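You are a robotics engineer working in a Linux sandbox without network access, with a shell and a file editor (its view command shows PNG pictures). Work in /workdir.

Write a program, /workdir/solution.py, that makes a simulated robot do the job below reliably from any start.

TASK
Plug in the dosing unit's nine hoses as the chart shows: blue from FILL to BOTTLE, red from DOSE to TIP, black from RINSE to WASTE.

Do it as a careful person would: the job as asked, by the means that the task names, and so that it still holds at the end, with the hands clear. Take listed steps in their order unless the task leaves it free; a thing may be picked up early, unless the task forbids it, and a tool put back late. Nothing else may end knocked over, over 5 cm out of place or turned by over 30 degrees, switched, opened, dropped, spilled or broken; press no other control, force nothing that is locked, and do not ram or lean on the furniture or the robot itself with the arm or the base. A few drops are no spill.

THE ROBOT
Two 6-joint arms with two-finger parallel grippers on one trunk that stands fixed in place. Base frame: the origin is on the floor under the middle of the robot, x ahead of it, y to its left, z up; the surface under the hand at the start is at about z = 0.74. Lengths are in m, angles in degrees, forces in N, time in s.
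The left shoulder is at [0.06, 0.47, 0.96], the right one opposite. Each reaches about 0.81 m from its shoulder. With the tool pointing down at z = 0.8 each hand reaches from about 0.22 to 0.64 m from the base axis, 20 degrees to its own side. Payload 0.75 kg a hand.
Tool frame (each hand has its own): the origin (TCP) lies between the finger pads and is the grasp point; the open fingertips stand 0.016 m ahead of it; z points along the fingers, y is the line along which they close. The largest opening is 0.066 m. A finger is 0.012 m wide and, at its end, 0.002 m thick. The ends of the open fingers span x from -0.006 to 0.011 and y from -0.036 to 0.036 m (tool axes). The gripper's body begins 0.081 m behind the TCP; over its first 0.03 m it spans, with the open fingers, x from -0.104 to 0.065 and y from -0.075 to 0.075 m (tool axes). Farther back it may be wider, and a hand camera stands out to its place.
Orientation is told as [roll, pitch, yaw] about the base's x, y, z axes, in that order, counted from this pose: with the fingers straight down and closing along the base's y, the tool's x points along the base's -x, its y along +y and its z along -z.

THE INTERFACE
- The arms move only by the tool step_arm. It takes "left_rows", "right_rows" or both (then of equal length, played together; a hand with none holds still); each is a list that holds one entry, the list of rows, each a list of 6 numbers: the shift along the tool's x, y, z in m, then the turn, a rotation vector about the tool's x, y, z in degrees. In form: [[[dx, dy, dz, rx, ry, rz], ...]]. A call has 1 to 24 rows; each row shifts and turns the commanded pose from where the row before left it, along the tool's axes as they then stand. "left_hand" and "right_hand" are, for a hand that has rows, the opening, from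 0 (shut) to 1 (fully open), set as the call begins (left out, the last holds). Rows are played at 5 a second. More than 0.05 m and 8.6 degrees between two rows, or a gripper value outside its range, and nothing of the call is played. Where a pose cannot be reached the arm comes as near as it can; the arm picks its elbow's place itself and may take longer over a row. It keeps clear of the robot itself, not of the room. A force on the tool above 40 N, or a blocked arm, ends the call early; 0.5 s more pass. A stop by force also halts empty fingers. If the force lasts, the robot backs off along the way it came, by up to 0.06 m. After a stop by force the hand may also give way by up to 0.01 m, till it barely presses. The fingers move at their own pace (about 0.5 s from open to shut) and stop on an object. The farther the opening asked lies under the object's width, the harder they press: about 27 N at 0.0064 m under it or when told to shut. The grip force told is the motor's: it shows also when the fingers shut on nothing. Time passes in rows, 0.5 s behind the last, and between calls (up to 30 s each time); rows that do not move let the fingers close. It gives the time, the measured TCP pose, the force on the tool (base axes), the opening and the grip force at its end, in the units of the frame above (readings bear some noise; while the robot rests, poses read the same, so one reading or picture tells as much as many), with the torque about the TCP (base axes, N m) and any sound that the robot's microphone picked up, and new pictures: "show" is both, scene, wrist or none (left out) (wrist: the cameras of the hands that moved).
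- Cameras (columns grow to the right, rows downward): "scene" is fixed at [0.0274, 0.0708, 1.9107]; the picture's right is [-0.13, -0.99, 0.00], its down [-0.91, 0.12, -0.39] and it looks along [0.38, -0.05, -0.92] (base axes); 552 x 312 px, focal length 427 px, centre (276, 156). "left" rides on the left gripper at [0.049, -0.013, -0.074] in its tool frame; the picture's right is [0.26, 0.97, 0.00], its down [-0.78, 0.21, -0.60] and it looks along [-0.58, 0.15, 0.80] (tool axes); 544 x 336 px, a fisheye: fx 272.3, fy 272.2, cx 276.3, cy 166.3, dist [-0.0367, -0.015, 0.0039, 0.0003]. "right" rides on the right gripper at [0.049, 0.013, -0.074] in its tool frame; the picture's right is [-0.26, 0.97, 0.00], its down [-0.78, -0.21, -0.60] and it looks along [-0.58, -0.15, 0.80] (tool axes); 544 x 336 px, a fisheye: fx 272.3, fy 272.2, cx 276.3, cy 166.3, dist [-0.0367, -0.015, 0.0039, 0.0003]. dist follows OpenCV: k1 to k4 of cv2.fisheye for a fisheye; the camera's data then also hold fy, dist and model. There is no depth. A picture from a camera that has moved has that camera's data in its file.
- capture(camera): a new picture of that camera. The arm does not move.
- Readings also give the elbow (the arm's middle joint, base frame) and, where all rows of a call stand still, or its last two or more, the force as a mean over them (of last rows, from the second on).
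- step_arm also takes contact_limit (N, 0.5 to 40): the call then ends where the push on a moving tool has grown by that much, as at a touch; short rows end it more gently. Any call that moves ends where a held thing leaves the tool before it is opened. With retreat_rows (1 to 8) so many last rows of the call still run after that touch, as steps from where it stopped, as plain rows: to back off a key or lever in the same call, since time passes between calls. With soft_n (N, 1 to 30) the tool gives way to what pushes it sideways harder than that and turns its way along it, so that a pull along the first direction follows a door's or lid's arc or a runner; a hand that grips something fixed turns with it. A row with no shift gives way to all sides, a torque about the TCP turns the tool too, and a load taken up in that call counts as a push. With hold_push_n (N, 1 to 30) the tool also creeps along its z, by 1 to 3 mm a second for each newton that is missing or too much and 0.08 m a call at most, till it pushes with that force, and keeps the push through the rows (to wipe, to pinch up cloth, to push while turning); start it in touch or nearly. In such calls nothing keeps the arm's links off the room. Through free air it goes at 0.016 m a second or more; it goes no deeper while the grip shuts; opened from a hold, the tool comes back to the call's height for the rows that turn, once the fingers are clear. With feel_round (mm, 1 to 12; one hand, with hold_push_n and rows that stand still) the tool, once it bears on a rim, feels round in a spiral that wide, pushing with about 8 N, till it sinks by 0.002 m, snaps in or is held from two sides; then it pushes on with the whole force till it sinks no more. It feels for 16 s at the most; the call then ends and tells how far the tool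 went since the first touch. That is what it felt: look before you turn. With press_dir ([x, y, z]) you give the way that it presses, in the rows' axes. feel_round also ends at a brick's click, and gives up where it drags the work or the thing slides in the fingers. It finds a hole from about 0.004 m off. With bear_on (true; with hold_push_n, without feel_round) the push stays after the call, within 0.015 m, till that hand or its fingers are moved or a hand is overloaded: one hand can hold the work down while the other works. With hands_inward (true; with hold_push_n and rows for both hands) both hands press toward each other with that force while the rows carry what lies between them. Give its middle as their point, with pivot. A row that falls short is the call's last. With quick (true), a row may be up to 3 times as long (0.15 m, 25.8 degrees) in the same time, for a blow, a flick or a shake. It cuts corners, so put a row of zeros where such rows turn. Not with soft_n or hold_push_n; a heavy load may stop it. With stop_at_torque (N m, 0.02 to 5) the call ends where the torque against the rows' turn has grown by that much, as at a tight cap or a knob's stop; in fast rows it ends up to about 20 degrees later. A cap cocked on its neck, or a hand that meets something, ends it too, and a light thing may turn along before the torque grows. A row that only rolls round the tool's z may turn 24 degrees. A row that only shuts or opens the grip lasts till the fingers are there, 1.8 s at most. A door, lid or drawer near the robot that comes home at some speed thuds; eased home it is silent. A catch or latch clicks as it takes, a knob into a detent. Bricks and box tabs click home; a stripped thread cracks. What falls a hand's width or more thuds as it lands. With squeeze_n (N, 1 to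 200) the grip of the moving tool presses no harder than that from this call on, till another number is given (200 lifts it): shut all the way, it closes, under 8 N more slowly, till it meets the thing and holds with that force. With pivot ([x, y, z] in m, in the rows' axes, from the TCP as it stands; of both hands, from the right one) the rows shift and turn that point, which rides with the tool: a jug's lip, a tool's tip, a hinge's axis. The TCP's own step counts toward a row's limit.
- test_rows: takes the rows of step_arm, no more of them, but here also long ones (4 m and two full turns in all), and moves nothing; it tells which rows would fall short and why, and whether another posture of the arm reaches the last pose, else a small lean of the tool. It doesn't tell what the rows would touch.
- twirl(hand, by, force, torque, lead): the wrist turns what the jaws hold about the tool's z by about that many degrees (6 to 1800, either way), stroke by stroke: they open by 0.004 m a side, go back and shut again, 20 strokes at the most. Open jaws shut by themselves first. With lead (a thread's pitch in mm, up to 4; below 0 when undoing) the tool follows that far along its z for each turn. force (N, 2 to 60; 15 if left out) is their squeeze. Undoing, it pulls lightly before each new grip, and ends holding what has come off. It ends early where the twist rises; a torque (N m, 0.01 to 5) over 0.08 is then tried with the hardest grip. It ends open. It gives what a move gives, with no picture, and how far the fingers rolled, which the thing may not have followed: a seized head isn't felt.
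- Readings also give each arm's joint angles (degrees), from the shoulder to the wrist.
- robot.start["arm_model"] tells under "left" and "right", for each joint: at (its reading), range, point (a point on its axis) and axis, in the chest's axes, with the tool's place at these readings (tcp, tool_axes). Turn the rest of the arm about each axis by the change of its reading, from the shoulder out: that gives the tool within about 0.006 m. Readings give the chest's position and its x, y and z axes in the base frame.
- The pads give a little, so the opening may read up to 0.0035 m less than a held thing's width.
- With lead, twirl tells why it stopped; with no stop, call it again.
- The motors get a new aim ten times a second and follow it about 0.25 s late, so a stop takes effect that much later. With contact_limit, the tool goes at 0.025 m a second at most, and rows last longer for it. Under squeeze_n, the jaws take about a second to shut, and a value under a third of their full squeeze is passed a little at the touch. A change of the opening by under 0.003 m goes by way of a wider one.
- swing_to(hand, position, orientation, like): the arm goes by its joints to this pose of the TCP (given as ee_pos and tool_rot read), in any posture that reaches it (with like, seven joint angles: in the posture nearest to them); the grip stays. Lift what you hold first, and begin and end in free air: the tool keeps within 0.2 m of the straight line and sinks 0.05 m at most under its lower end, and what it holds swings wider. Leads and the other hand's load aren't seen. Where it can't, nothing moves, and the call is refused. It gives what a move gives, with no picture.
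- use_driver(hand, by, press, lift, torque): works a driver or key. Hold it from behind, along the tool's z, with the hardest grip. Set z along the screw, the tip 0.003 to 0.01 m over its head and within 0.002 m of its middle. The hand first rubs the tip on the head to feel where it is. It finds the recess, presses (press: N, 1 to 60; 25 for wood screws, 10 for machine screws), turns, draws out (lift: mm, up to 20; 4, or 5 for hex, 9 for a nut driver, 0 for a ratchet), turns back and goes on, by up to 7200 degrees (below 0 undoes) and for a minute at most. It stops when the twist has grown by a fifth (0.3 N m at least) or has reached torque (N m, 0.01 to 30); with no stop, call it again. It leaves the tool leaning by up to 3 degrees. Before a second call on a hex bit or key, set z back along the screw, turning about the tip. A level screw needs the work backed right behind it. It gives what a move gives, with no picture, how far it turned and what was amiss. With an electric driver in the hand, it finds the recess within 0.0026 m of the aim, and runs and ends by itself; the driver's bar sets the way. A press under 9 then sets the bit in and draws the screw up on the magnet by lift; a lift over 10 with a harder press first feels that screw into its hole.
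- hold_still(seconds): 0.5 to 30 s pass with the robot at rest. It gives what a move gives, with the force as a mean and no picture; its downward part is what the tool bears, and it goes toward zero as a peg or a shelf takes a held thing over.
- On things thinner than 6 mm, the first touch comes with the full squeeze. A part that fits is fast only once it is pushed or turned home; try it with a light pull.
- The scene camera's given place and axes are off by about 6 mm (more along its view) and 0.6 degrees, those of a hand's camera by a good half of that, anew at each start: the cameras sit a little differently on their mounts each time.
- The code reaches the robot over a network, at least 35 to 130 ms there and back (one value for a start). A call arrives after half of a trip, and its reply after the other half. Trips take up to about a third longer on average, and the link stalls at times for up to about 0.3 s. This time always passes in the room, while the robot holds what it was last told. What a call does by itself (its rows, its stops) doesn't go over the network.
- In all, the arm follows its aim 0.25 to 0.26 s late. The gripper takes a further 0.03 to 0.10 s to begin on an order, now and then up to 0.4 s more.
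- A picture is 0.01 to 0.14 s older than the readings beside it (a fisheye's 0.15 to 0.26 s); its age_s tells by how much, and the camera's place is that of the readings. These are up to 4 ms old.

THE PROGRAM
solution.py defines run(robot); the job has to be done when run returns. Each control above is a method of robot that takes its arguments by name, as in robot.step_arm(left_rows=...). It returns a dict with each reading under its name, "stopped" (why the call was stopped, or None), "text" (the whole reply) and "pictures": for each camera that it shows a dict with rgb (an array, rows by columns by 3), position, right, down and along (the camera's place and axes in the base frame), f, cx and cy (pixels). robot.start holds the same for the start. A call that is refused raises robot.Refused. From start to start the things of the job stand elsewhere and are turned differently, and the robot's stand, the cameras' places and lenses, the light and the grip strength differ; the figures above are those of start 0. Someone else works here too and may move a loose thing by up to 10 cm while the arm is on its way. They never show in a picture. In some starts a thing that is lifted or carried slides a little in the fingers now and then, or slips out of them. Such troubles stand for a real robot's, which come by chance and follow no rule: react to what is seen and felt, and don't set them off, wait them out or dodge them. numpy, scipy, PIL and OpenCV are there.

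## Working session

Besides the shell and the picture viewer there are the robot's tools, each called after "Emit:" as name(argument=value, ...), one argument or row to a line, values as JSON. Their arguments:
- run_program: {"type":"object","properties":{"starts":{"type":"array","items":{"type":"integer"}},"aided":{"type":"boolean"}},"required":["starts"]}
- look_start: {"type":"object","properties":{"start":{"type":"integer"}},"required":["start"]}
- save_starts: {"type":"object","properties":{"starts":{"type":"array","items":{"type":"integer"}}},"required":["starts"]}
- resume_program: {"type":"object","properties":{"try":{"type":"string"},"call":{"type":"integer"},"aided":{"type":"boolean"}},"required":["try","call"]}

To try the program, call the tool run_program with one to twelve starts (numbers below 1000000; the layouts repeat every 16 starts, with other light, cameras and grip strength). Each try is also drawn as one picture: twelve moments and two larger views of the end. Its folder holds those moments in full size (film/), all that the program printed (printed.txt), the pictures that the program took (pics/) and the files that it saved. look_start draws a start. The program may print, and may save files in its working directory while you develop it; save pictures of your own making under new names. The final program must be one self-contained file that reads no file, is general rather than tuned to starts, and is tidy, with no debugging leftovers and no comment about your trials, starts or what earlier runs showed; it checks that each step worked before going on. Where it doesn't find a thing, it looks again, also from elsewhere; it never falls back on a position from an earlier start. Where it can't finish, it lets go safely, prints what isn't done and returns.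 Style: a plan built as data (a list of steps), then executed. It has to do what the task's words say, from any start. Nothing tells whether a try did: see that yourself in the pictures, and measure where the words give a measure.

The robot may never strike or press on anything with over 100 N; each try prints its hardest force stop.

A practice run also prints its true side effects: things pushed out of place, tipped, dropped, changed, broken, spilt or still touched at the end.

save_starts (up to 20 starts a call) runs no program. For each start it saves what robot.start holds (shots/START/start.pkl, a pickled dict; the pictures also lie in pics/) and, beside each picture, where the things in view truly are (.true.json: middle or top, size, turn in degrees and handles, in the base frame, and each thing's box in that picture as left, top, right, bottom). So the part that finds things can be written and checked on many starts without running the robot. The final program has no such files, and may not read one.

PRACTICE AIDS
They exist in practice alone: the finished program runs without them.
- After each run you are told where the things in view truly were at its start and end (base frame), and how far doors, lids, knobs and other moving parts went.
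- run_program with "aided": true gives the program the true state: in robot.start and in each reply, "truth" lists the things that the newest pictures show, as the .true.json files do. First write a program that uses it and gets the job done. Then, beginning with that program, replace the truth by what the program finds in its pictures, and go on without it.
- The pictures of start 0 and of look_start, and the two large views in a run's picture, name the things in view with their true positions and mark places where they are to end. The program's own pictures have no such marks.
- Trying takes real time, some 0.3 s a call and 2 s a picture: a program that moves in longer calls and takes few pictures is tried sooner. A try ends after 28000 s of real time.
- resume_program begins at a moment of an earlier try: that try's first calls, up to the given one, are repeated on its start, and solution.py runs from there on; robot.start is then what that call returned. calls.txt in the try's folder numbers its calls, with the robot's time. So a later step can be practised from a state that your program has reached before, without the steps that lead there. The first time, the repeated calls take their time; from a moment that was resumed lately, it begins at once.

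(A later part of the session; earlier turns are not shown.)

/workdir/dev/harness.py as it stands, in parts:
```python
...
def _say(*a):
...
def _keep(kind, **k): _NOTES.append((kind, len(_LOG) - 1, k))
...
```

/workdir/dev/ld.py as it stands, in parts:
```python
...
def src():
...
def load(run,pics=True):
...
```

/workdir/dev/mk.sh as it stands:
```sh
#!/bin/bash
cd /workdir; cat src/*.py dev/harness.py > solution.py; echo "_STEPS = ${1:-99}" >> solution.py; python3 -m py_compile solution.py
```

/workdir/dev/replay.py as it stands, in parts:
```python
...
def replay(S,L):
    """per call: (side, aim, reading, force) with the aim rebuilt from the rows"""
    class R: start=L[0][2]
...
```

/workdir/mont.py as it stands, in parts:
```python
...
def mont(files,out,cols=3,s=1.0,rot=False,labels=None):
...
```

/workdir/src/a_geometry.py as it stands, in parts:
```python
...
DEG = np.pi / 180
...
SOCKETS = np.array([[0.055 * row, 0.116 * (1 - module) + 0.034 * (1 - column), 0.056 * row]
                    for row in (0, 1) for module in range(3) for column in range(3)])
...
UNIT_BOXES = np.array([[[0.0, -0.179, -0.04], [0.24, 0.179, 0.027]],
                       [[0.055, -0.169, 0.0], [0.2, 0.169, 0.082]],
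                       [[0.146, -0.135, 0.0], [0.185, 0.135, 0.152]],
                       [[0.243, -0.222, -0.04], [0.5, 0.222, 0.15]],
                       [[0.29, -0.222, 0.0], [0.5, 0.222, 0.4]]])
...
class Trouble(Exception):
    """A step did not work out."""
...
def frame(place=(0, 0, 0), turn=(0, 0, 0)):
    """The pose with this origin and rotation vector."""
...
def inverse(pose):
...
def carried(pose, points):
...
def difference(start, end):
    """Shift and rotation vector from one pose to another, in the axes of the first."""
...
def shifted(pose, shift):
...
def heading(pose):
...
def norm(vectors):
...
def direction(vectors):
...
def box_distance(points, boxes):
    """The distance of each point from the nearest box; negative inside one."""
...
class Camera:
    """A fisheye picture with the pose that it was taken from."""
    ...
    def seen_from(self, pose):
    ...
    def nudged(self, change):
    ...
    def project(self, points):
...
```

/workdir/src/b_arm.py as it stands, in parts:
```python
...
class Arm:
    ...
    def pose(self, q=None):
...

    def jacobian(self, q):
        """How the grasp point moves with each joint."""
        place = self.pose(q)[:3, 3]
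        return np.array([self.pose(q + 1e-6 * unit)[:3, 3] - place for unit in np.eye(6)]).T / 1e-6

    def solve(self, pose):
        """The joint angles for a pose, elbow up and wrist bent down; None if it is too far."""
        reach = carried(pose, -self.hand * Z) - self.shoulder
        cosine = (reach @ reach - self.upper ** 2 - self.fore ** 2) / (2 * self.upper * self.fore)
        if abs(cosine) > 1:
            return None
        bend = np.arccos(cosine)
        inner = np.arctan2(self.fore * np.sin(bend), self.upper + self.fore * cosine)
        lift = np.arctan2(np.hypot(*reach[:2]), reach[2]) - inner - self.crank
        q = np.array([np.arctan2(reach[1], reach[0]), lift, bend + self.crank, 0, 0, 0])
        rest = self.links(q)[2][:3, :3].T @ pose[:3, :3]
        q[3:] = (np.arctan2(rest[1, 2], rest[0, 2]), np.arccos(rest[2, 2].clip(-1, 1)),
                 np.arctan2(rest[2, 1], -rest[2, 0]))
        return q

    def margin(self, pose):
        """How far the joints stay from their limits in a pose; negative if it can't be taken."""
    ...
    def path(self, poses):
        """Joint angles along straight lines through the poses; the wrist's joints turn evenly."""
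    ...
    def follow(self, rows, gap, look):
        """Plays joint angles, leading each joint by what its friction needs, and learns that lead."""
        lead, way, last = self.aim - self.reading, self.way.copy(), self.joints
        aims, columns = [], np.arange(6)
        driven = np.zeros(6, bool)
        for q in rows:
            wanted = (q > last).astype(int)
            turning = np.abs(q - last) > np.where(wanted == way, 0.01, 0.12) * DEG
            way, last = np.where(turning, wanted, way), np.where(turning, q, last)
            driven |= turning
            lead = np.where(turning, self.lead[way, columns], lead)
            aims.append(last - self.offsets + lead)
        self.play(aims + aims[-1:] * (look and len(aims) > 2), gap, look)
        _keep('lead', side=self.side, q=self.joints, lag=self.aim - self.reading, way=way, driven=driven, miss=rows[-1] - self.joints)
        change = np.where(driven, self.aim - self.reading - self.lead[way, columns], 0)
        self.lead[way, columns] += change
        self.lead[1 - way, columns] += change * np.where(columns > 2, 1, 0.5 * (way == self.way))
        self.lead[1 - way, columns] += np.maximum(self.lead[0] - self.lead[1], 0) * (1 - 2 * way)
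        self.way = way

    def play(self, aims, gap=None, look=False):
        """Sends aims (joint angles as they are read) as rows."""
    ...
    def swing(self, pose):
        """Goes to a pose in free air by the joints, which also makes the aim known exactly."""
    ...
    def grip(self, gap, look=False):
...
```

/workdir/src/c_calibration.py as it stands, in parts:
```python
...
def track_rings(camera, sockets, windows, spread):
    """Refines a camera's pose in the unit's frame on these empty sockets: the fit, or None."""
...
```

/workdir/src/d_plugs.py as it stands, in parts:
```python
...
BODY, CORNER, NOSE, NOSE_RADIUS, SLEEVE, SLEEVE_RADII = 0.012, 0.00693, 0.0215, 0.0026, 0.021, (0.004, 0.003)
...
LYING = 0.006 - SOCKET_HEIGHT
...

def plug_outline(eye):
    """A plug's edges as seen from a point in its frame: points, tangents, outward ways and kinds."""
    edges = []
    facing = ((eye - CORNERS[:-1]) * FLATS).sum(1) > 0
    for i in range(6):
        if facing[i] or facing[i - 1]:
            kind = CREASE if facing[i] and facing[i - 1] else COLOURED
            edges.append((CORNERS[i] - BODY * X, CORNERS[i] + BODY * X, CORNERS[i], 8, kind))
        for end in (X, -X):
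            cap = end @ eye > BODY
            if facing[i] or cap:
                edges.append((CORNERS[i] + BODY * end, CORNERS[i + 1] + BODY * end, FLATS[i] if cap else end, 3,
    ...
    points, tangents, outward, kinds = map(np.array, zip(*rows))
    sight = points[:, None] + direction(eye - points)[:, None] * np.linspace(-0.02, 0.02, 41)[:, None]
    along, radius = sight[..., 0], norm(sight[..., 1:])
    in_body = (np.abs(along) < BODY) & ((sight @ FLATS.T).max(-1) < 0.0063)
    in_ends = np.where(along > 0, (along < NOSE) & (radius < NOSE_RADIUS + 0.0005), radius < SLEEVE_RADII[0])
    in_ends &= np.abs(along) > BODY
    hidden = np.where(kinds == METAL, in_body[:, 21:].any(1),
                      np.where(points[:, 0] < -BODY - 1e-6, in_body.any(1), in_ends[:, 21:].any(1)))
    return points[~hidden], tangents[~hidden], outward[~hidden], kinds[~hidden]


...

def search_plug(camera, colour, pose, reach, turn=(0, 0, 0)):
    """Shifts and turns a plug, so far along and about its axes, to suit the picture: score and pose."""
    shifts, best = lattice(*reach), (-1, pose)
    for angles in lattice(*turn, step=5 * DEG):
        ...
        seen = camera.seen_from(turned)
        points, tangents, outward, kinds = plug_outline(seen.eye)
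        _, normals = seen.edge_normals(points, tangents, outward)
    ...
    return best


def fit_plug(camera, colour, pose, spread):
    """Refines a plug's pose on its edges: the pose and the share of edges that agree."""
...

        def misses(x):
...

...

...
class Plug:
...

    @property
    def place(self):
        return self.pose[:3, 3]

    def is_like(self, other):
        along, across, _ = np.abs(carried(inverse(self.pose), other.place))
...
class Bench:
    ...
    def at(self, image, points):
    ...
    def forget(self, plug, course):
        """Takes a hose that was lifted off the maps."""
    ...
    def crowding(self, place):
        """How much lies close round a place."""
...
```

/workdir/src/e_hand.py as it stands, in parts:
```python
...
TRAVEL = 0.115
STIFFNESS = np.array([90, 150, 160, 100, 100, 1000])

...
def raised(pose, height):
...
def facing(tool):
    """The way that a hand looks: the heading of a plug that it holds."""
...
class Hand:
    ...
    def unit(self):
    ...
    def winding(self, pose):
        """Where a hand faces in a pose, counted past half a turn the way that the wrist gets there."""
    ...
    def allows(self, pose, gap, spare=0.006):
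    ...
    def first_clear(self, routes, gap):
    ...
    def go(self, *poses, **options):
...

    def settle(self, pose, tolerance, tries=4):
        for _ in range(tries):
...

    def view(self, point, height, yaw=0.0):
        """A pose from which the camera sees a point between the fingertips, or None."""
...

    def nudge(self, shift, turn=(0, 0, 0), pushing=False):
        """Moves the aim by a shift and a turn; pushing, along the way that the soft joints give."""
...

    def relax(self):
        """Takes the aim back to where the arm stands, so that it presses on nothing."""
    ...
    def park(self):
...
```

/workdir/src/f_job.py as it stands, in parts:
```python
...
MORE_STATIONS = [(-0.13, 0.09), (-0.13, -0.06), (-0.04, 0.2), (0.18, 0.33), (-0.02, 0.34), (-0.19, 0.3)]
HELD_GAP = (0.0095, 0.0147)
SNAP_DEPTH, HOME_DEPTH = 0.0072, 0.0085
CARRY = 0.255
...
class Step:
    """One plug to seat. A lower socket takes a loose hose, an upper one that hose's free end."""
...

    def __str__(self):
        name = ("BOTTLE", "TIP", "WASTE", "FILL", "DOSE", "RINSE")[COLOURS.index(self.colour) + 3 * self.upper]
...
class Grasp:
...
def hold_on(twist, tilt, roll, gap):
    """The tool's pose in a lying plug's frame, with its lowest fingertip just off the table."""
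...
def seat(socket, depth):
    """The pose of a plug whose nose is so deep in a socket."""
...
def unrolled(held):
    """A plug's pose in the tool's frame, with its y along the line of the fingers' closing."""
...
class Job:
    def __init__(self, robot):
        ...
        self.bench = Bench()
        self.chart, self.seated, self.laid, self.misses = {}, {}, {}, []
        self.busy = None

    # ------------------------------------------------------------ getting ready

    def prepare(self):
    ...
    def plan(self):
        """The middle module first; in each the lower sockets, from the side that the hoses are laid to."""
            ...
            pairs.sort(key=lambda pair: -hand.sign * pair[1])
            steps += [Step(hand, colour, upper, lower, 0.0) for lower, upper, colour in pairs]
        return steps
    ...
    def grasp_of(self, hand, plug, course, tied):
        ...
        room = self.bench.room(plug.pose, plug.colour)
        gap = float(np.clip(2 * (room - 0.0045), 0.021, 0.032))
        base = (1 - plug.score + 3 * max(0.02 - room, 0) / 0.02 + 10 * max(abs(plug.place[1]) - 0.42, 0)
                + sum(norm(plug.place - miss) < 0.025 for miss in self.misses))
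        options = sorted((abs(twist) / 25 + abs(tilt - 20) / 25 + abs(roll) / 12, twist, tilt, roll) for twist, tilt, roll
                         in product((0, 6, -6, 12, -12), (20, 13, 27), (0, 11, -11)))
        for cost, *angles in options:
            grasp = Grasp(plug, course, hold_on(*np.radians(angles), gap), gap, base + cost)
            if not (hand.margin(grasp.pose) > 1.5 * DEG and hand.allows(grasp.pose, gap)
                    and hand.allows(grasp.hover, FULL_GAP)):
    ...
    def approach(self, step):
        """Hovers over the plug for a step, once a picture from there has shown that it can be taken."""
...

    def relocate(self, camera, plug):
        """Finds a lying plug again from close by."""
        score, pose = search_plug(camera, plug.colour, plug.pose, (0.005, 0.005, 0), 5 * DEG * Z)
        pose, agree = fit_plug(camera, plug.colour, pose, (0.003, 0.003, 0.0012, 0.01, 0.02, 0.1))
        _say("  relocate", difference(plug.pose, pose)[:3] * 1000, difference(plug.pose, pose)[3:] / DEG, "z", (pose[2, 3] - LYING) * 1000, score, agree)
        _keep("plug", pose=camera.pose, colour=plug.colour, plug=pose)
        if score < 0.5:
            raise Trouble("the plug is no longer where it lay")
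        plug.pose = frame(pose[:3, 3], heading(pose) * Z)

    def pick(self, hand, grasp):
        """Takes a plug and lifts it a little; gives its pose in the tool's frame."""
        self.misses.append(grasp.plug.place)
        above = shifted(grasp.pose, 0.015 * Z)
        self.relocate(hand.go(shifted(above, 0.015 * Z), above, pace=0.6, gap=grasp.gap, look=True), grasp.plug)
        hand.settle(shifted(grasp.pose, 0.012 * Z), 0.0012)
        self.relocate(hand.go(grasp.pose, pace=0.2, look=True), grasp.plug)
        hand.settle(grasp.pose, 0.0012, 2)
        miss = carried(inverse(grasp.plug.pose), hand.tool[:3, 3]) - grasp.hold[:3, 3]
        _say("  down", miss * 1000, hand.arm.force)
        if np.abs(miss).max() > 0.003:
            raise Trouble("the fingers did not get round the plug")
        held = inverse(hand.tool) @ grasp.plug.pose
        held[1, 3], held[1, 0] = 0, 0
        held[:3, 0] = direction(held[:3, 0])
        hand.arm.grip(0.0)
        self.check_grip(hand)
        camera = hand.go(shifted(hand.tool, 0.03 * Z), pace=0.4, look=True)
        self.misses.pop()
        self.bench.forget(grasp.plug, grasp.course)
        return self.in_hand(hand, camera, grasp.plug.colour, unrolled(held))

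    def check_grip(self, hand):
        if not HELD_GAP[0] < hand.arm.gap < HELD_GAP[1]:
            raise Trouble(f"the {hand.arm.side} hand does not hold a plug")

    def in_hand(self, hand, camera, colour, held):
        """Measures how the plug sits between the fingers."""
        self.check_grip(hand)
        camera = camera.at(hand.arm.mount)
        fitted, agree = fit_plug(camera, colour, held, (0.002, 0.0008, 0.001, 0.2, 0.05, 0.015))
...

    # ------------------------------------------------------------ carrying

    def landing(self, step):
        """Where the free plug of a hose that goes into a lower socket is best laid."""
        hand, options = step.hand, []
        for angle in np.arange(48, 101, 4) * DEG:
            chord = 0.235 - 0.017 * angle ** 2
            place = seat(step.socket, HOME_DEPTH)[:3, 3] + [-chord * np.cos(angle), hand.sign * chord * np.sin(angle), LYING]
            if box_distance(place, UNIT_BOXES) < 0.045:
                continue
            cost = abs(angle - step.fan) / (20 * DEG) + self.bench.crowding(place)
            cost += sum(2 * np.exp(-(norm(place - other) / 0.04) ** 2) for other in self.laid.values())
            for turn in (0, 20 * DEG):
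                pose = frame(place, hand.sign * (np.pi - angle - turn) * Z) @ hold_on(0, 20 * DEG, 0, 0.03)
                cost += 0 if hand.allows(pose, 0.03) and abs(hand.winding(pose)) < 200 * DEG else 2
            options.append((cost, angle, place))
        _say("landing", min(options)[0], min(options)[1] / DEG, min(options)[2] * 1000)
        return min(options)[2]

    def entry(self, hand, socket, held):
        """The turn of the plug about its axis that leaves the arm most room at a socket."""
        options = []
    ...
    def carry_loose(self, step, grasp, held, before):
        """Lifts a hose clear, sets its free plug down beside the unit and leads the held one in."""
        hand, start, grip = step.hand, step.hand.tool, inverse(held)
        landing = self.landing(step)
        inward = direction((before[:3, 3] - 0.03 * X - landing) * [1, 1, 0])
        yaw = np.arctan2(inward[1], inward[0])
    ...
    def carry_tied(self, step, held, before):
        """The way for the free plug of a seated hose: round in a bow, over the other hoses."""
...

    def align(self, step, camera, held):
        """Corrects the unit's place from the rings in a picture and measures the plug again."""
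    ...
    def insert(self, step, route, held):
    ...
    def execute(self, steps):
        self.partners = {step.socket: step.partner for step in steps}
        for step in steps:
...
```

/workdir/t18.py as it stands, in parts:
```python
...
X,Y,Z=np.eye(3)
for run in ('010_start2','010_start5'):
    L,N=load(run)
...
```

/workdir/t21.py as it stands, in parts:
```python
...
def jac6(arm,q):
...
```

```bash
cd /workdir && cat > t22.py <<'E'
import sys;sys.path.insert(0,'dev')
from ld import *
S=src()
def draw(L,call,k,zoom=3,half=90):
    o=L[call][2];pics=o.get('pictures')
    p=dict(next(iter(pics.values())));cam=S.Camera(p,k['pose']);pose=k['plug']
    pts,_,_,kinds=S.plug_outline(cam.seen_from(pose).eye);px=cam.project(S.carried(pose,pts));c=np.int32(cam.project(pose[:3,3]))
    im=np.uint8(255*(p['rgb'][...,::-1]/255.)**.7);im=cv2.copyMakeBorder(im,half,half,half,half,0)[c[1]:c[1]+2*half,c[0]:c[0]+2*half]
    im=cv2.resize(im,None,fx=zoom,fy=zoom,interpolation=cv2.INTER_CUBIC)
    for q,kk in zip(px,kinds): cv2.circle(im,tuple(np.int32((q-c+half+.5)*zoom)),1,[(0,255,0),(0,255,255),(255,0,255)][kk],-1)
    return im
if __name__=='__main__':
    L,N=load(sys.argv[1]);kinds=sys.argv[2].split(',');a,b=map(int,sys.argv[3:5]);ims=[];lab=[]
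    for kind,call,k in N:
        if kind in kinds and a<=call<=b: ims.append(draw(L,call,k,2,80));lab.append(f'{kind}{call}')
    mont(ims,'v/a.png',5,1,labels=lab)
E
python3 t22.py 011_start5 plug,held 0 160; python3 - <<'E'
import sys;sys.path.insert(0,'/workdir/dev')
from ld import *
L,N=load('011_start5',False)
for i in (36,37,38,150,151,152): print(i,L[i][2]['left_finger_gap'],L[i][2]['left_ft_force'],L[i][2]['left_ee_pos'],L[i][2]['left_tool_rot'])
L,N=load('011_start2',False)
for i in (32,33,34,35,36,46,47,48): print(i,L[i][2]['left_finger_gap'],L[i][2]['left_ft_force'],L[i][2]['left_ee_pos'],L[i][2]['left_tool_rot'])
E
```

```text
36 0.0316 [3.6, 1.1, 15.9] [0.3154, 0.3319, 0.7606] [1.1, -21.6, -168.5]
37 0.0129 [3.8, 0.9, 14.3] [0.3151, 0.3303, 0.7606] [1.0, -21.3, -168.5]
38 0.0129 [3.9, -2.0, -5.5] [0.3134, 0.3296, 0.7889] [1.0, -20.8, -169.1]
150 0.032 [2.4, -1.9, -5.2] [0.5487, 0.1761, 0.763] [-11.8, -18.1, 16.0]
151 0.0 [-0.1, 0.5, -1.6] [0.5525, 0.1756, 0.772] [-12.7, -18.7, 16.5]
152 0.0 [2.5, -2.2, -1.4] [0.5532, 0.175, 0.7726] [-12.9, -18.8, 16.4]
32 0.032 [1.5, -0.5, 3.8] [0.2621, 0.1566, 0.7625] [3.0, -20.6, 177.7]
33 0.0326 [-4.6, 7.9, 11.3] [0.2614, 0.1575, 0.7596] [2.5, -21.0, 178.1]
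34 0.0326 [-6.6, 9.3, 14.9] [0.2614, 0.1574, 0.7595] [2.4, -21.1, 178.1]
35 0.0131 [1.9, -1.2, 1.6] [0.2616, 0.1575, 0.7596] [2.3, -21.0, 177.9]
36 0.0131 [-2.4, 3.8, 1.0] [0.2624, 0.1564, 0.7599] [2.6, -20.6, 177.5]
46 0.032 [-6.4, 1.1, 4.6] [0.5639, 0.3376, 0.7578] [-1.9, -19.9, 11.1]
47 0.0131 [-7.4, 1.3, 3.7] [0.5641, 0.3372, 0.7579] [-2.0, -19.9, 11.5]
48 0.0131 [2.1, -0.2, -6.1] [0.5625, 0.3379, 0.7783] [-1.8, -19.1, 11.4]
```

View /workdir/v/a.png

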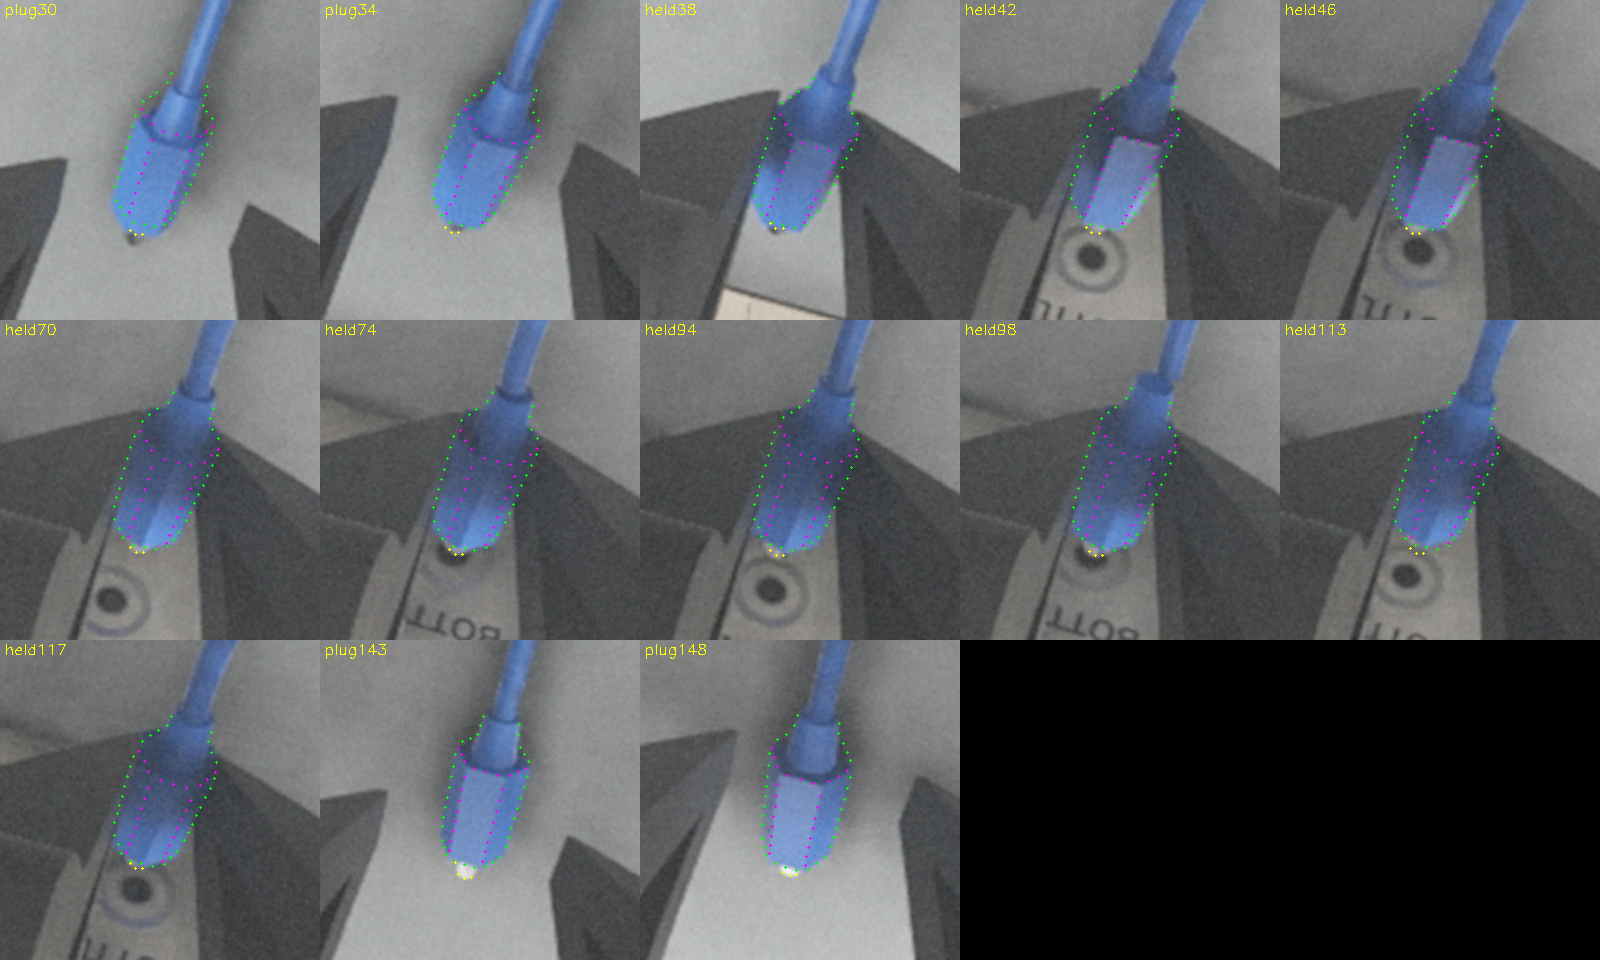

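```bash
cd /workdir && python3 - <<'E'
import sys;sys.path.insert(0,'/workdir/dev')
from ld import *
for r in ('011_start5','011_start2'):
    L,N=load(r,False);last=None
    for i,(n,k,o) in enumerate(L):
        g=o.get('left_finger_gap')
        if g!=last: print(i,g,o.get('left_finger_force'),end=' | ')
        last=g
    print()
print(L[35][2]['text'])
E
python3 t22.py 011_start2 plug,held 0 160
```

```text
0 0.0659 0.1 | 30 0.032 0.1 | 35 0.0316 0.2 | 37 0.0129 32.9 | 46 None None | 47 0.0129 32.9 | 67 0.0125 32.8 | 69 0.0121 33.2 | 70 0.0113 33.2 | 74 None None | 75 0.0113 33.1 | 98 None None | 99 0.0113 33.3 | 117 None None | 118 0.0113 32.9 | 137 0.0265 0.1 | 139 0.0659 0.0 | 143 0.032 0.0 | 151 0.0 25.6 | 153 0.0261 0.0 | 
0 0.0659 0.0 | 29 0.032 0.0 | 33 0.0326 1.5 | 35 0.0131 26.2 | 37 0.0259 0.1 | 40 0.0659 0.1 | 42 0.032 0.0 | 47 0.0131 25.4 | 56 None None | 57 0.0131 25.6 | 73 0.0128 25.6 | 79 None None | 80 0.0128 26.2 | 89 0.0125 26.2 | 93 0.0115 26.1 | 97 None None | 98 0.0115 25.6 | 125 None None | 126 0.0115 26.1 | 146 0.0262 0.0 | 
time: 100.9
left_ee_pos: [0.2616, 0.1575, 0.7596]
left_tool_rot: [2.3, -21.0, 177.9]
left_ft_force: [1.9, -1.2, 1.6]
left_mean force: [-6.08, 9.61, 15.4]
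left_ft_torque: [-0.06, -0.08, -0.02]
left_finger_gap: 0.0131
left_finger_force: 26.2
left_joint angles: [48.3, 34.1, 0.0, 105.7, 20.4, 55.1, -147.3]
left_elbow: [0.204, 0.308, 1.175]
right_ee_pos: [0.332, -0.4397, 1.0803]
right_tool_rot: [2.3, 1.9, -1.0]
right_ft_force: [-2.6, -0.8, -1.6]
right_mean force: [-1.72, -0.24, -1.32]
right_ft_torque: [-0.04, -0.15, 0.01]
right_finger_gap: 0.0659
right_finger_force: 0.0
right_joint angles: [4.6, -15.0, 0.0, 102.2, 2.4, 94.5, 5.7]
right_elbow: [0.0401, -0.472, 1.265]
left joints allow a turn about the tool's z of: [20.0, -320.0]
chest position: [0.0001, 0.0, 0.96]
chest axes: [[1.0, 0.0, 0.0001], [0.0, 1.0, 0.0], [-0.0001, 0.0, 1.0]]
stops so far: 1, the hardest at 40 N
stopped in row 1 (left hand): the force on the tool passed its limit at 40 N (the readings are from after the stop); the commanded pose is now the measured one
```

View /workdir/v/a.png

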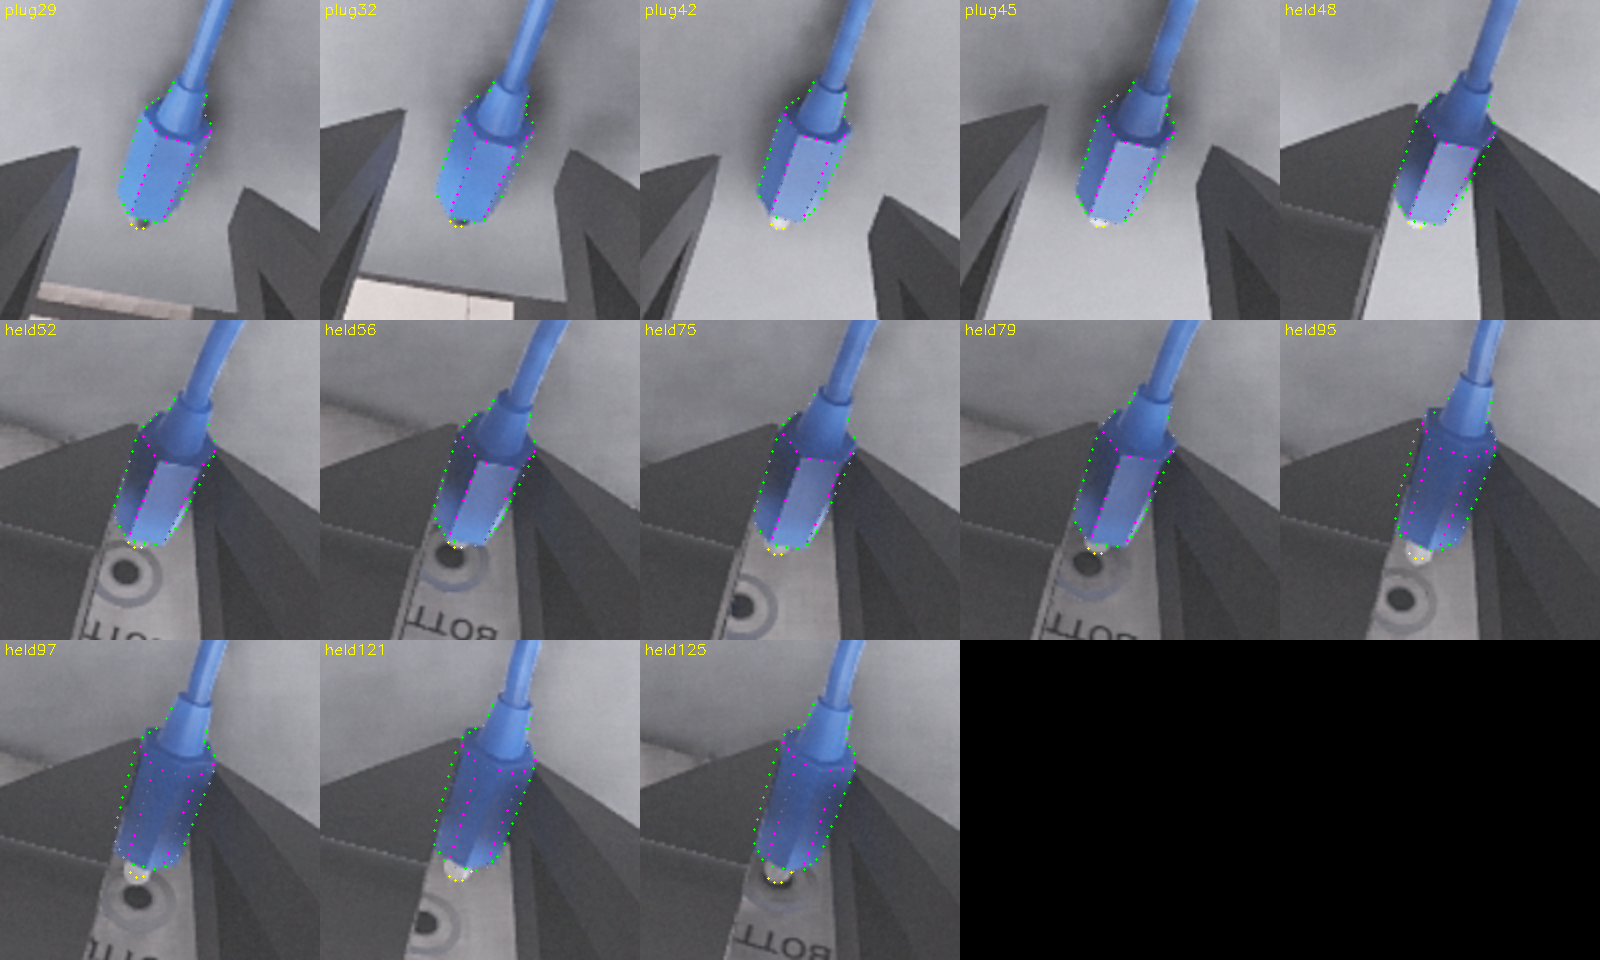

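```bash
cd /workdir && cat > t23.py <<'E'
import sys;sys.path.insert(0,'dev')
from t21 import *
from scipy.optimize import least_squares
D=[]
for run in ('011_start2','011_start5','012_start0','013_start0','010_start2','010_start5'):
    L,N=load(run,False)
    try: R=replay(S,L)
    except Exception as e: print(run,e);continue
    for i,(s,aim,q,F,aims,arm) in R.items():
        o=L[i][2]
        if o['stopped'] or aim is None or abs(aim-q).max()>.1: continue
        D.append((aim-q,jac6(arm,q),F,np.array(o[s+'_ft_torque']),q,arm))
print(len(D))
lag=np.array([d[0] for d in D]);J=np.array([d[1] for d in D]);F=np.array([d[2] for d in D]);T=np.array([d[3] for d in D]);Q=np.array([d[4] for d in D])
cr=D[0][5].crank
G=np.c_[np.sin(Q[:,1]+cr),np.sin(Q[:,1]+Q[:,2]),J[:,2,4],J[:,2,3]]
def tau(x):
    g=np.zeros_like(lag);g[:,4]=x[8]*G[:,2];g[:,3]=x[8]*G[:,3];g[:,2]=x[7]*G[:,1]+g[:,4];g[:,1]=x[6]*G[:,0]+x[9]*G[:,1]+g[:,4]
    return lag*x[:6]+g
for w in (1,.3,.1,.03,.001):
  for lam in (1e-4,.01,.03):
    A=np.transpose(J*np.r_[1,1,1,w,w,w][:,None],(0,2,1))
    P=np.array([np.linalg.solve(a.T@a+lam**2*np.eye(6),a.T) for a in A])
    def res(x): return (-(P@tau(x)[...,None])[:,:3,0]-F).ravel()
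    r=least_squares(res,np.r_[70,150,160,60,95,10,0,0,0,0.],loss='soft_l1');print(w,lam,r.x,np.std(r.fun),np.median(abs(r.fun)))
E
python3 t23.py
```

```text
628
1 0.0001 [  57.18   98.8    67.77  -43.78 -111.44   11.58    1.42    0.63   -2.35    0.89] 3.388193767640195 1.7884496203727607
1 0.01 [  57.05   99.34   68.44  -44.87 -111.4    11.92    1.43    0.63   -2.03    0.89] 3.3872417105174173 1.7837273902520017
1 0.03 [  56.38  103.34   73.83  -51.64 -110.55   13.71    1.49    0.64    0.51    0.9 ] 3.397658947270384 1.7543500979646376
0.3 0.0001 [  57.18   98.8    67.77  -43.78 -111.44   11.58    1.42    0.63   -2.35    0.89] 3.3881940316890926 1.7884495442656538
0.3 0.01 [  56.94   99.48   68.57  -45.97 -111.45   12.29    1.43    0.63   -1.92    0.89] 3.3903414302105492 1.787322145946979
0.3 0.03 [  55.79  104.3    74.86  -57.27 -110.97   15.11    1.52    0.63    1.1     0.89] 3.4367722673703844 1.7529586403566078
0.1 0.0001 [  57.18   98.8    67.77  -43.78 -111.44   11.58    1.42    0.63   -2.35    0.89] 3.388196447304098 1.7884448959946664
0.1 0.01 [  56.16  100.64   69.64  -54.06 -111.69   14.83    1.47    0.61   -1.03    0.87] 3.422049657983181 1.7817730174401225
0.1 0.03 [ 57.41 112.15  74.64 -56.06 -33.5   23.62   1.75   0.38   4.32   0.69] 3.8673833970194615 1.665067545878082
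0.03 0.0001 [  57.18   98.81   67.77  -43.8  -111.44   11.59    1.42    0.63   -2.35    0.89] 3.3882239078495866 1.788392908747746
0.03 0.01 [ 57.86 112.47  70.47 -39.91 -13.86  23.73   1.76   0.31   3.81   0.65] 3.9251455084030615 1.6294865080869563
0.03 0.03 [ 64.57 139.35 204.86  92.12 265.94  18.57   1.57   1.27  -1.87   0.83] 3.0505768486333533 1.7110074072964747
0.001 0.0001 [  56.23  100.15   68.97  -53.56 -111.76   14.74    1.46    0.61   -1.3     0.87] 3.421306709798547 1.7896580302164342
0.001 0.01 [   67.51   120.57   306.96    46.64   243.08 -1294.91     1.13     2.31    -1.86     0.83] 3.008272093119422 1.6906059527911257
0.001 0.03 [    67.78    121.49    313.       47.01    246.13 -11554.53      1.14      2.36     -1.91      0.84] 3.0108727005454528 1.6861943166719238
```

```bash
cd /workdir && cp -r src dev/src_v1 && python3 - <<'E'
import re
def sub(f,a,b,n=1):
    s=open(f).read();assert s.count(a)>=1,(f,a);open(f,'w').write(s.replace(a,b) if n==0 else s.replace(a,b,n))
def between(f,a,b,new):
    s=open(f).read();i=s.index(a);j=s.index(b,i) if b else len(s);open(f,'w').write(s[:i]+new+s[j:])
f='src/b_arm.py'
between(f,'    def jacobian(self, q):','    def solve','''    def jacobian(self, q, point=(0, 0, 0)):
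        """How a point of the tool moves with each joint."""
        place = carried(self.pose(q), point)
        return np.array([carried(self.pose(q + 1e-6 * unit), point) - place for unit in np.eye(6)]).T / 1e-6

''')
sub(f,"self.play(aims + aims[-1:] * (look and len(aims) > 2), gap, look)","self.play(aims + aims[-1:] * 2 * look, gap, look)")
f='src/d_plugs.py'
sub(f,'''def plug_outline(eye):
    """A plug's edges as seen from a point in its frame: points, tangents, outward ways and kinds."""
    edges = []
''','''def plug_outline(eye, roll=0.0):
    """A plug's edges as seen from a point in its frame: points, tangents, outward ways and kinds."""
    rolled = frame(turn=roll * X)[:3, :3]
    edges, eye = [], eye @ rolled
''')
sub(f,"    return points[~hidden], tangents[~hidden], outward[~hidden], kinds[~hidden]","    return *(vectors[~hidden] @ rolled.T for vectors in (points, tangents, outward)), kinds[~hidden]")
sub(f,"def search_plug(camera, colour, pose, reach, turn=(0, 0, 0)):","def search_plug(camera, colour, pose, reach, turn=(0, 0, 0), roll=0.0):")
sub(f,"def fit_plug(camera, colour, pose, spread):","def fit_plug(camera, colour, pose, spread, roll=0.0):")
sub(f,"plug_outline(seen.eye)","plug_outline(seen.eye, roll)",0)
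f='src/e_hand.py'
sub(f,"STIFFNESS = np.array([90, 150, 160, 100, 100, 1000])","STIFFNESS = np.array([62, 170, 230, 42, 80, np.inf])")
between(f,'    def settle(','    def view(','''    def settle(self, pose, tolerance, tries):
        for _ in range(tries):
            if norm(self.tool[:2, 3] - pose[:2, 3]) < tolerance:
                return
            self.go(pose)

''')
between(f,'    def nudge(','    def relax(','''    def creep(self, shift, way=None):
        """Shifts the aim without turning it. No joint turns against a way, as friction would hold it."""
        arm = self.arm
        wrist = self.unit[:3, :3].T @ arm.jacobian(arm.joints, -arm.hand * Z)[:, :3]
        if way is not None:
            senses = np.sign(np.linalg.solve(wrist, way))
            shift = wrist @ (senses * (senses * np.linalg.solve(wrist, shift)).clip(0))
        aim = arm.solve(shifted(arm.pose(arm.aim), self.unit[:3, :3] @ shift))
        if aim is None:
            raise Trouble("a pose is out of reach")
        arm.play([aim])

    def lower(self, height):
        """Comes down to a height, or to a light touch above it."""
        for _ in range(4):
            if self.tool[2, 3] < height + 0.0006 or self.arm.force[2] > 7.5:
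                return
            self.creep((height - self.tool[2, 3]) * Z)

    def press(self, pose, lead, point, force):
        """Aims so far past a pose that the soft joints put a force on a point of the tool there."""
        arm, q = self.arm, self.arm.solve(self.unit @ pose)
        if q is None:
            raise Trouble("a pose is out of reach")
        arm.play([q - arm.offsets + lead + self.unit[:3, :3] @ force @ arm.jacobian(q, point) / STIFFNESS])

''')
f='src/f_job.py'
sub(f,"self.chart, self.seated, self.laid, self.misses = {}, {}, {}, []","self.chart, self.partners, self.seated, self.laid, self.misses = {}, {}, {}, {}, []")
sub(f,"(abs(twist) / 25 + abs(tilt - 20) / 25 + abs(roll) / 12, twist, tilt, roll) for twist, tilt, roll\n                         in product((0, 6, -6, 12, -12), (20, 13, 27), (0, 11, -11)))",
      "(abs(twist) / 25 + abs(tilt - 20) / 25 + abs(roll) / 5, twist, tilt, roll) for twist, tilt, roll\n                         in product((0, 6, -6, 12, -12), (20, 13, 27), (0, 7, -7)))")
sub(f,"""            grasp = Grasp(plug, course, hold_on(*np.radians(angles), gap), gap, base + cost)
""","""            gap = NARROW if angles[2] else wide
            grasp = Grasp(plug, course, hold_on(*np.radians(angles), gap), gap, base + cost)
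""")
sub(f,"gap = float(np.clip(2 * (room - 0.0045), 0.021, 0.032))","wide = float(np.clip(2 * (room - 0.0045), NARROW, 0.032))")
sub(f,"HELD_GAP = (0.0095, 0.0147)","HELD_GAP, NARROW = (0.0095, 0.0147), 0.022")
between(f,'    def relocate(','    # ------------------------------------------------------------ carrying','''    def relocate(self, camera, plug):
        """Finds a lying plug again from close by."""
        score, pose = search_plug(camera, plug.colour, plug.pose, (0.005, 0.005, 0), 5 * DEG * Z)
        pose, agree = fit_plug(camera, plug.colour, pose, (0.003, 0.003, 0.0003, 0.01, 0.01, 0.1))
        _say("  relocate", difference(plug.pose, pose)[:3] * 1000, difference(plug.pose, pose)[3:] / DEG, "z", (pose[2, 3] - LYING) * 1000, score, agree)
        _keep("plug", pose=camera.pose, colour=plug.colour, plug=pose)
        if score < 0.45:
            raise Trouble("the plug is no longer where it lay")
        plug.pose = frame([*pose[:2, 3], LYING], heading(pose) * Z)

    def pick(self, hand, grasp):
        """Takes a plug and lifts it a little; gives its pose in the tool's frame."""
        self.misses.append(grasp.plug.place)
        above = shifted(grasp.pose, 0.016 * Z)
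        self.relocate(hand.go(shifted(above, 0.015 * Z), above, pace=0.6, gap=grasp.gap, look=True), grasp.plug)
        hand.settle(shifted(grasp.pose, 0.013 * Z), 0.0015, 3)
        hand.go(shifted(grasp.pose, 0.0025 * Z), pace=0.2)
        hand.lower(grasp.pose[2, 3] + 0.0004)
        self.relocate(hand.arm.grip(grasp.gap, look=True).seen_from(hand.unit), grasp.plug)
        miss = carried(inverse(grasp.plug.pose), hand.tool[:3, 3]) - grasp.hold[:3, 3]
        _say("  down", miss * 1000, hand.arm.force)
        if (np.abs(miss) > [0.004, 0.005, 0.0025]).any():
            raise Trouble("the fingers did not get round the plug")
        hand.arm.grip(0.0)
        self.check_grip(hand)
        held = inverse(hand.tool) @ grasp.plug.pose
        held[1, 3], held[1, 0] = 0, 0
        held[:3, 0] = direction(held[:3, 0])
        camera = hand.go(shifted(hand.tool, 0.03 * Z), pace=0.4, look=True)
        self.misses.pop()
        self.bench.forget(grasp.plug, grasp.course)
        self.held = unrolled(held)
        return self.in_hand(hand, camera, grasp.plug.colour)

    def holds(self, hand):
        return HELD_GAP[0] < hand.arm.gap < HELD_GAP[1]

    def check_grip(self, hand):
        if not self.holds(hand):
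            raise Trouble(f"the {hand.arm.side} hand does not hold a plug")

    def in_hand(self, hand, camera, colour):
        """Measures how the plug sits between the fingers: on its corners or its flats, and if it has slid."""
        self.check_grip(hand)
        camera, gap = camera.at(hand.arm.mount), hand.arm.gap
        rolls = np.radians([0] if gap > 0.0127 else [30] if gap < 0.0118 else [-17, 17])
        near, wide = (max(((*search_plug(camera, colour, self.held, reach, turn * DEG * Y, roll), roll) for roll in rolls),
                          key=lambda found: found[0])
                      for reach, turn in (((0.001, 0.001, 0), 0), ((0.008, 0.001, 0.004), 25)))
        slid = wide[0] > near[0] + 0.12
        _, start, roll = wide if slid else near
        spread = (0.003, 0.0008, 0.002, 0.1, 0.1, 0.015) if slid else (0.002, 0.0008, 0.0008, 0.1, 0.04, 0.015)
        fitted, agree = fit_plug(camera, colour, start, spread, roll)
        _say("  held", fitted[:3, 3] * 1000, "off", difference(self.held, fitted) * ([1000] * 3 + [57.3] * 3), "scores", near[0], wide[0], "SLID" * int(slid), agree, gap * 1000)
        _keep("held", side=hand.arm.side, pose=camera.pose, colour=colour, plug=fitted, prior=self.held, roll=roll)
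        if slid:
            self.held = unrolled(fitted)
        return unrolled(fitted)

''')
between(f,'    def landing(','    def entry(','''    def landing(self, step):
        """How the free plug of a hose that sits in a lower socket is best laid."""
        hand, options = step.hand, []
        for angle in np.arange(48, 101, 4) * DEG:
            chord = 0.235 - 0.017 * angle ** 2
            place = seat(step.lower, HOME_DEPTH)[:3, 3] + [-chord * np.cos(angle), hand.sign * chord * np.sin(angle), LYING]
            if box_distance(place, UNIT_BOXES) < 0.045:
                continue
            cost = abs(angle - step.fan) / (20 * DEG) + self.bench.crowding(place)
            cost += sum(2 * np.exp(-(norm(place - other) / 0.04) ** 2) for other in self.laid.values())
            for turn in (0, 20 * DEG):
                pose = frame(place, hand.sign * (np.pi - angle - turn) * Z) @ hold_on(0, 20 * DEG, 0, 0.03)
                cost += 0 if hand.allows(pose, 0.03) and abs(hand.winding(pose)) < 200 * DEG else 2
            options.append((cost, angle, place))
        _, angle, place = min(options)
        _say("landing", min(options)[0], angle / DEG, place * 1000)
        return frame(place, hand.sign * (np.pi - angle - 20 * DEG) * Z)

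''')
sub(f,"        landing = self.landing(step)\n","        landing = self.landing(step)[:3, 3]\n")
sub(f,'''    def __str__(self):''','''    @property
    def lower(self):
        return min(self.socket, self.partner)

    def __str__(self):''')
sub(f,"Step(hand, colour, upper, lower, 0.0)","Step(hand, colour, upper, lower, 70 * DEG)")
between(f,'    def align(',None,'''    def align(self, step, camera):
        """Corrects the unit's place from the rings in a picture and measures the plug again."""
        hand = step.hand
        near = [k for k in range(len(SOCKETS)) if k not in self.seated and norm(SOCKETS[k] - SOCKETS[step.socket]) < 0.13]
        fit = track_rings(camera, near, (), (0.0015, 0.006))
        _keep("align", side=hand.arm.side, pose=camera.pose, near=near, socket=step.socket, x=None if fit is None else fit.x)
        if fit is not None:
            hand.fix = hand.fix @ camera.pose @ inverse(camera.nudged(fit.x).pose)
        _say("  align", None if fit is None else len(fit.fun) - 6, (carried(hand.fix, SOCKETS[step.socket]) - SOCKETS[step.socket]) * 1000)
        return self.in_hand(hand, camera, step.colour)

    def steer(self, hand, mouth, nose):
        """Leads the nose (a point of the tool) up to a socket's mouth; whether it stands well before it."""
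        for depth, gain in ((-0.0095, 1.0), (-0.007, 0.8), (-0.0045, 0.7), (-0.0025, 0.6)):
            miss = mouth + depth * X - carried(hand.tool, nose)
            _say("    steer", (carried(hand.tool, nose) - mouth) * 1000)
            if miss[0] > 0.0005:
                hand.creep(miss * [1, gain, gain], X)
        _say("    steer", (carried(hand.tool, nose) - mouth) * 1000)
        return norm((mouth - carried(hand.tool, nose))[1:]) < 0.0015

    def push(self, hand, mouth, nose):
        """Pushes the nose along the socket's axis, harder while it sticks; whether it snapped in."""
        arm, start = hand.arm, hand.tool
        lead, force, heard = arm.aim - arm.reading, 0.0, len(arm.sounds)
        line = (mouth + carried(start, nose)) / 2
        depth = (carried(start, nose) - mouth)[0]
        for _ in range(24):
            snapped = any("snap" in sound for sound in arm.sounds[heard:])
            goal = [mouth[0] + depth + 0.0015, *line[1:]]
            hand.press(shifted(start, goal - carried(start, nose)), lead, nose, (force + snapped) * X)
            self.check_grip(hand)
            before, depth = depth, (carried(hand.tool, nose) - mouth)[0]
            _say("    push", force, (carried(hand.tool, nose) - mouth) * 1000, difference(start, hand.tool)[3:] / DEG, arm.force, arm.gap * 1000, arm.sounds[heard:])
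            if snapped:
                return True
            force += 0.0 if depth > before + 0.001 or depth < -0.003 else 1.5
            if force > (8 if depth < 0.002 else 15) or depth > HOME_DEPTH + 0.004:
                return any("snap" in sound for sound in arm.sounds[heard:])
        return False

    def insert(self, step, route):
        hand, mouth = step.hand, SOCKETS[step.socket]
        camera = hand.go(*route, pace=0.6, look=True)
        asides = [0, 0, 0.0013, -0.0013]
        for _ in range(7):
            held = self.align(step, camera)
            entry = self.entry(hand, step.socket, held) @ inverse(held)
            camera = hand.go(seat(step.socket, -RUN_UP) @ entry, seat(step.socket, -0.012) @ entry, pace=0.2, look=True)
            nose = carried(self.align(step, camera), NOSE * X)
            if self.steer(hand, mouth + asides[0] * Z, nose):
                if self.push(hand, mouth + asides.pop(0) * Z, nose):
                    _keep("home", side=hand.arm.side, tool=hand.tool, nose=nose, socket=step.socket)
                    return
                hand.relax()
            camera = hand.go(shifted(hand.tool, (mouth[0] - RUN_UP - carried(hand.tool, nose)[0]) * X), pace=0.15, look=True)
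            if not asides:
                break
        raise Trouble("the plug would not go in")

    def release(self, step):
        hand = step.hand
        hand.relax()
        _keep("relaxed", tool=hand.tool)
        hand.arm.grip(0.025)
        self.seated[step.socket] = step.colour
        camera = hand.go(shifted(hand.tool, [-0.003, 0, 0.02]), shifted(hand.tool, [-0.02, 0, 0.05]), pace=0.4, look=True)
        score, pose = search_plug(camera, step.colour, seat(step.socket, HOME_DEPTH), (0.008, 0.002, 0.002))
        _keep("seated", pose=camera.pose, colour=step.colour, plug=pose, socket=step.socket)
        _say("  seated", score, (pose[:3, 3] - seat(step.socket, 0)[:3, 3]) * 1000, hand.arm.sounds[-2:])

    def connect(self, step):
        hand = step.hand
        grasp = self.approach(step)
        held = self.pick(hand, grasp)
        before = seat(step.socket, -RUN_UP) @ self.entry(hand, step.socket, held) @ inverse(held)
        if step.partner in self.seated:
            route = self.carry_tied(step, held, before)
        else:
            route = self.carry_loose(step, grasp, held, before)
        self.insert(step, route + [before])
        self.release(step)

    def put_down(self, step):
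        """Lays the held plug on the table: below the hand, or where there is room if that is at the unit."""
        hand, tool = step.hand, step.hand.tool
        place, route = frame([*tool[:2, 3], LYING], facing(tool) * Z), []
        if box_distance(tool[:3, 3], UNIT_BOXES) < 0.05:
            place, route = self.landing(step), [shifted(tool, -0.02 * X), raised(shifted(tool, -0.06 * X), 0.05)]
        down = shifted(place @ hold_on(0, 20 * DEG, 0, NARROW), 0.007 * Z)
        hand.go(*hand.first_clear([route + [raised(down, 0.03), down]], HELD_GAP[1]), pace=0.5)
        self.laid[step.partner] = place[:3, 3]

    def recover(self, step):
        """Lets go of whatever the hand holds and takes it up into free air."""
        hand, arm = step.hand, step.hand.arm
        hand.relax()
        if self.holds(hand):
            try:
                self.put_down(step)
            except Trouble as trouble:
                _say("put down:", trouble)
                hand.relax()
        arm.grip(0.026)
        up = raised(shifted(hand.tool, [0, 0, 0.02]), 0.05)
        if hand.margin(up) > 0:
            hand.go(up, pace=0.4)
        if not arm.synced:
            arm.swing(arm.pose())

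    def execute(self, steps):
        self.partners = {step.socket: step.partner for step in steps}
        failed = 0
        for step in steps:
            if self.busy not in (None, step.hand):
                self.busy.park()
            self.busy = step.hand
            _say("=====", step, step.hand.arm.side)
            for _ in range(3):
                try:
                    self.connect(step)
                    break
                except Trouble as trouble:
                    _say("TROUBLE", trouble)
                    self.recover(step)
                finally:
                    step.hand.fix = np.eye(4)
            else:
                failed += 1
                if failed > 1:
                    return
        self.busy.park()


def run(robot):
    job = Job(robot)
    job.prepare()
    job.execute(job.plan()[:_STEPS])
''')
sub(f,"SNAP_DEPTH, HOME_DEPTH = 0.0072, 0.0085","RUN_UP, HOME_DEPTH = 0.022, 0.0085")
sub(f,"        self.busy = None\n\n    # ----","        self.busy = self.held = None\n\n    # ----")
E
grep -n "partners" src/f_job.py; sed -i 's/self.partners = {step.socket: step.partner for step in steps}/self.partners = {a: b for step in steps for a, b in ((step.socket, step.partner), (step.partner, step.socket))}/' src/f_job.py; dev/mk.sh 6; python3 -c "
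import sys;sys.path.insert(0,'dev')
from ld import *
S=src()"
```

```text
81:        self.chart, self.partners, self.seated, self.laid, self.misses = {}, {}, {}, {}, []
175:                if colour == step.colour and self.partners[k] not in self.seated]
463:        self.partners = {step.socket: step.partner for step in steps}
```

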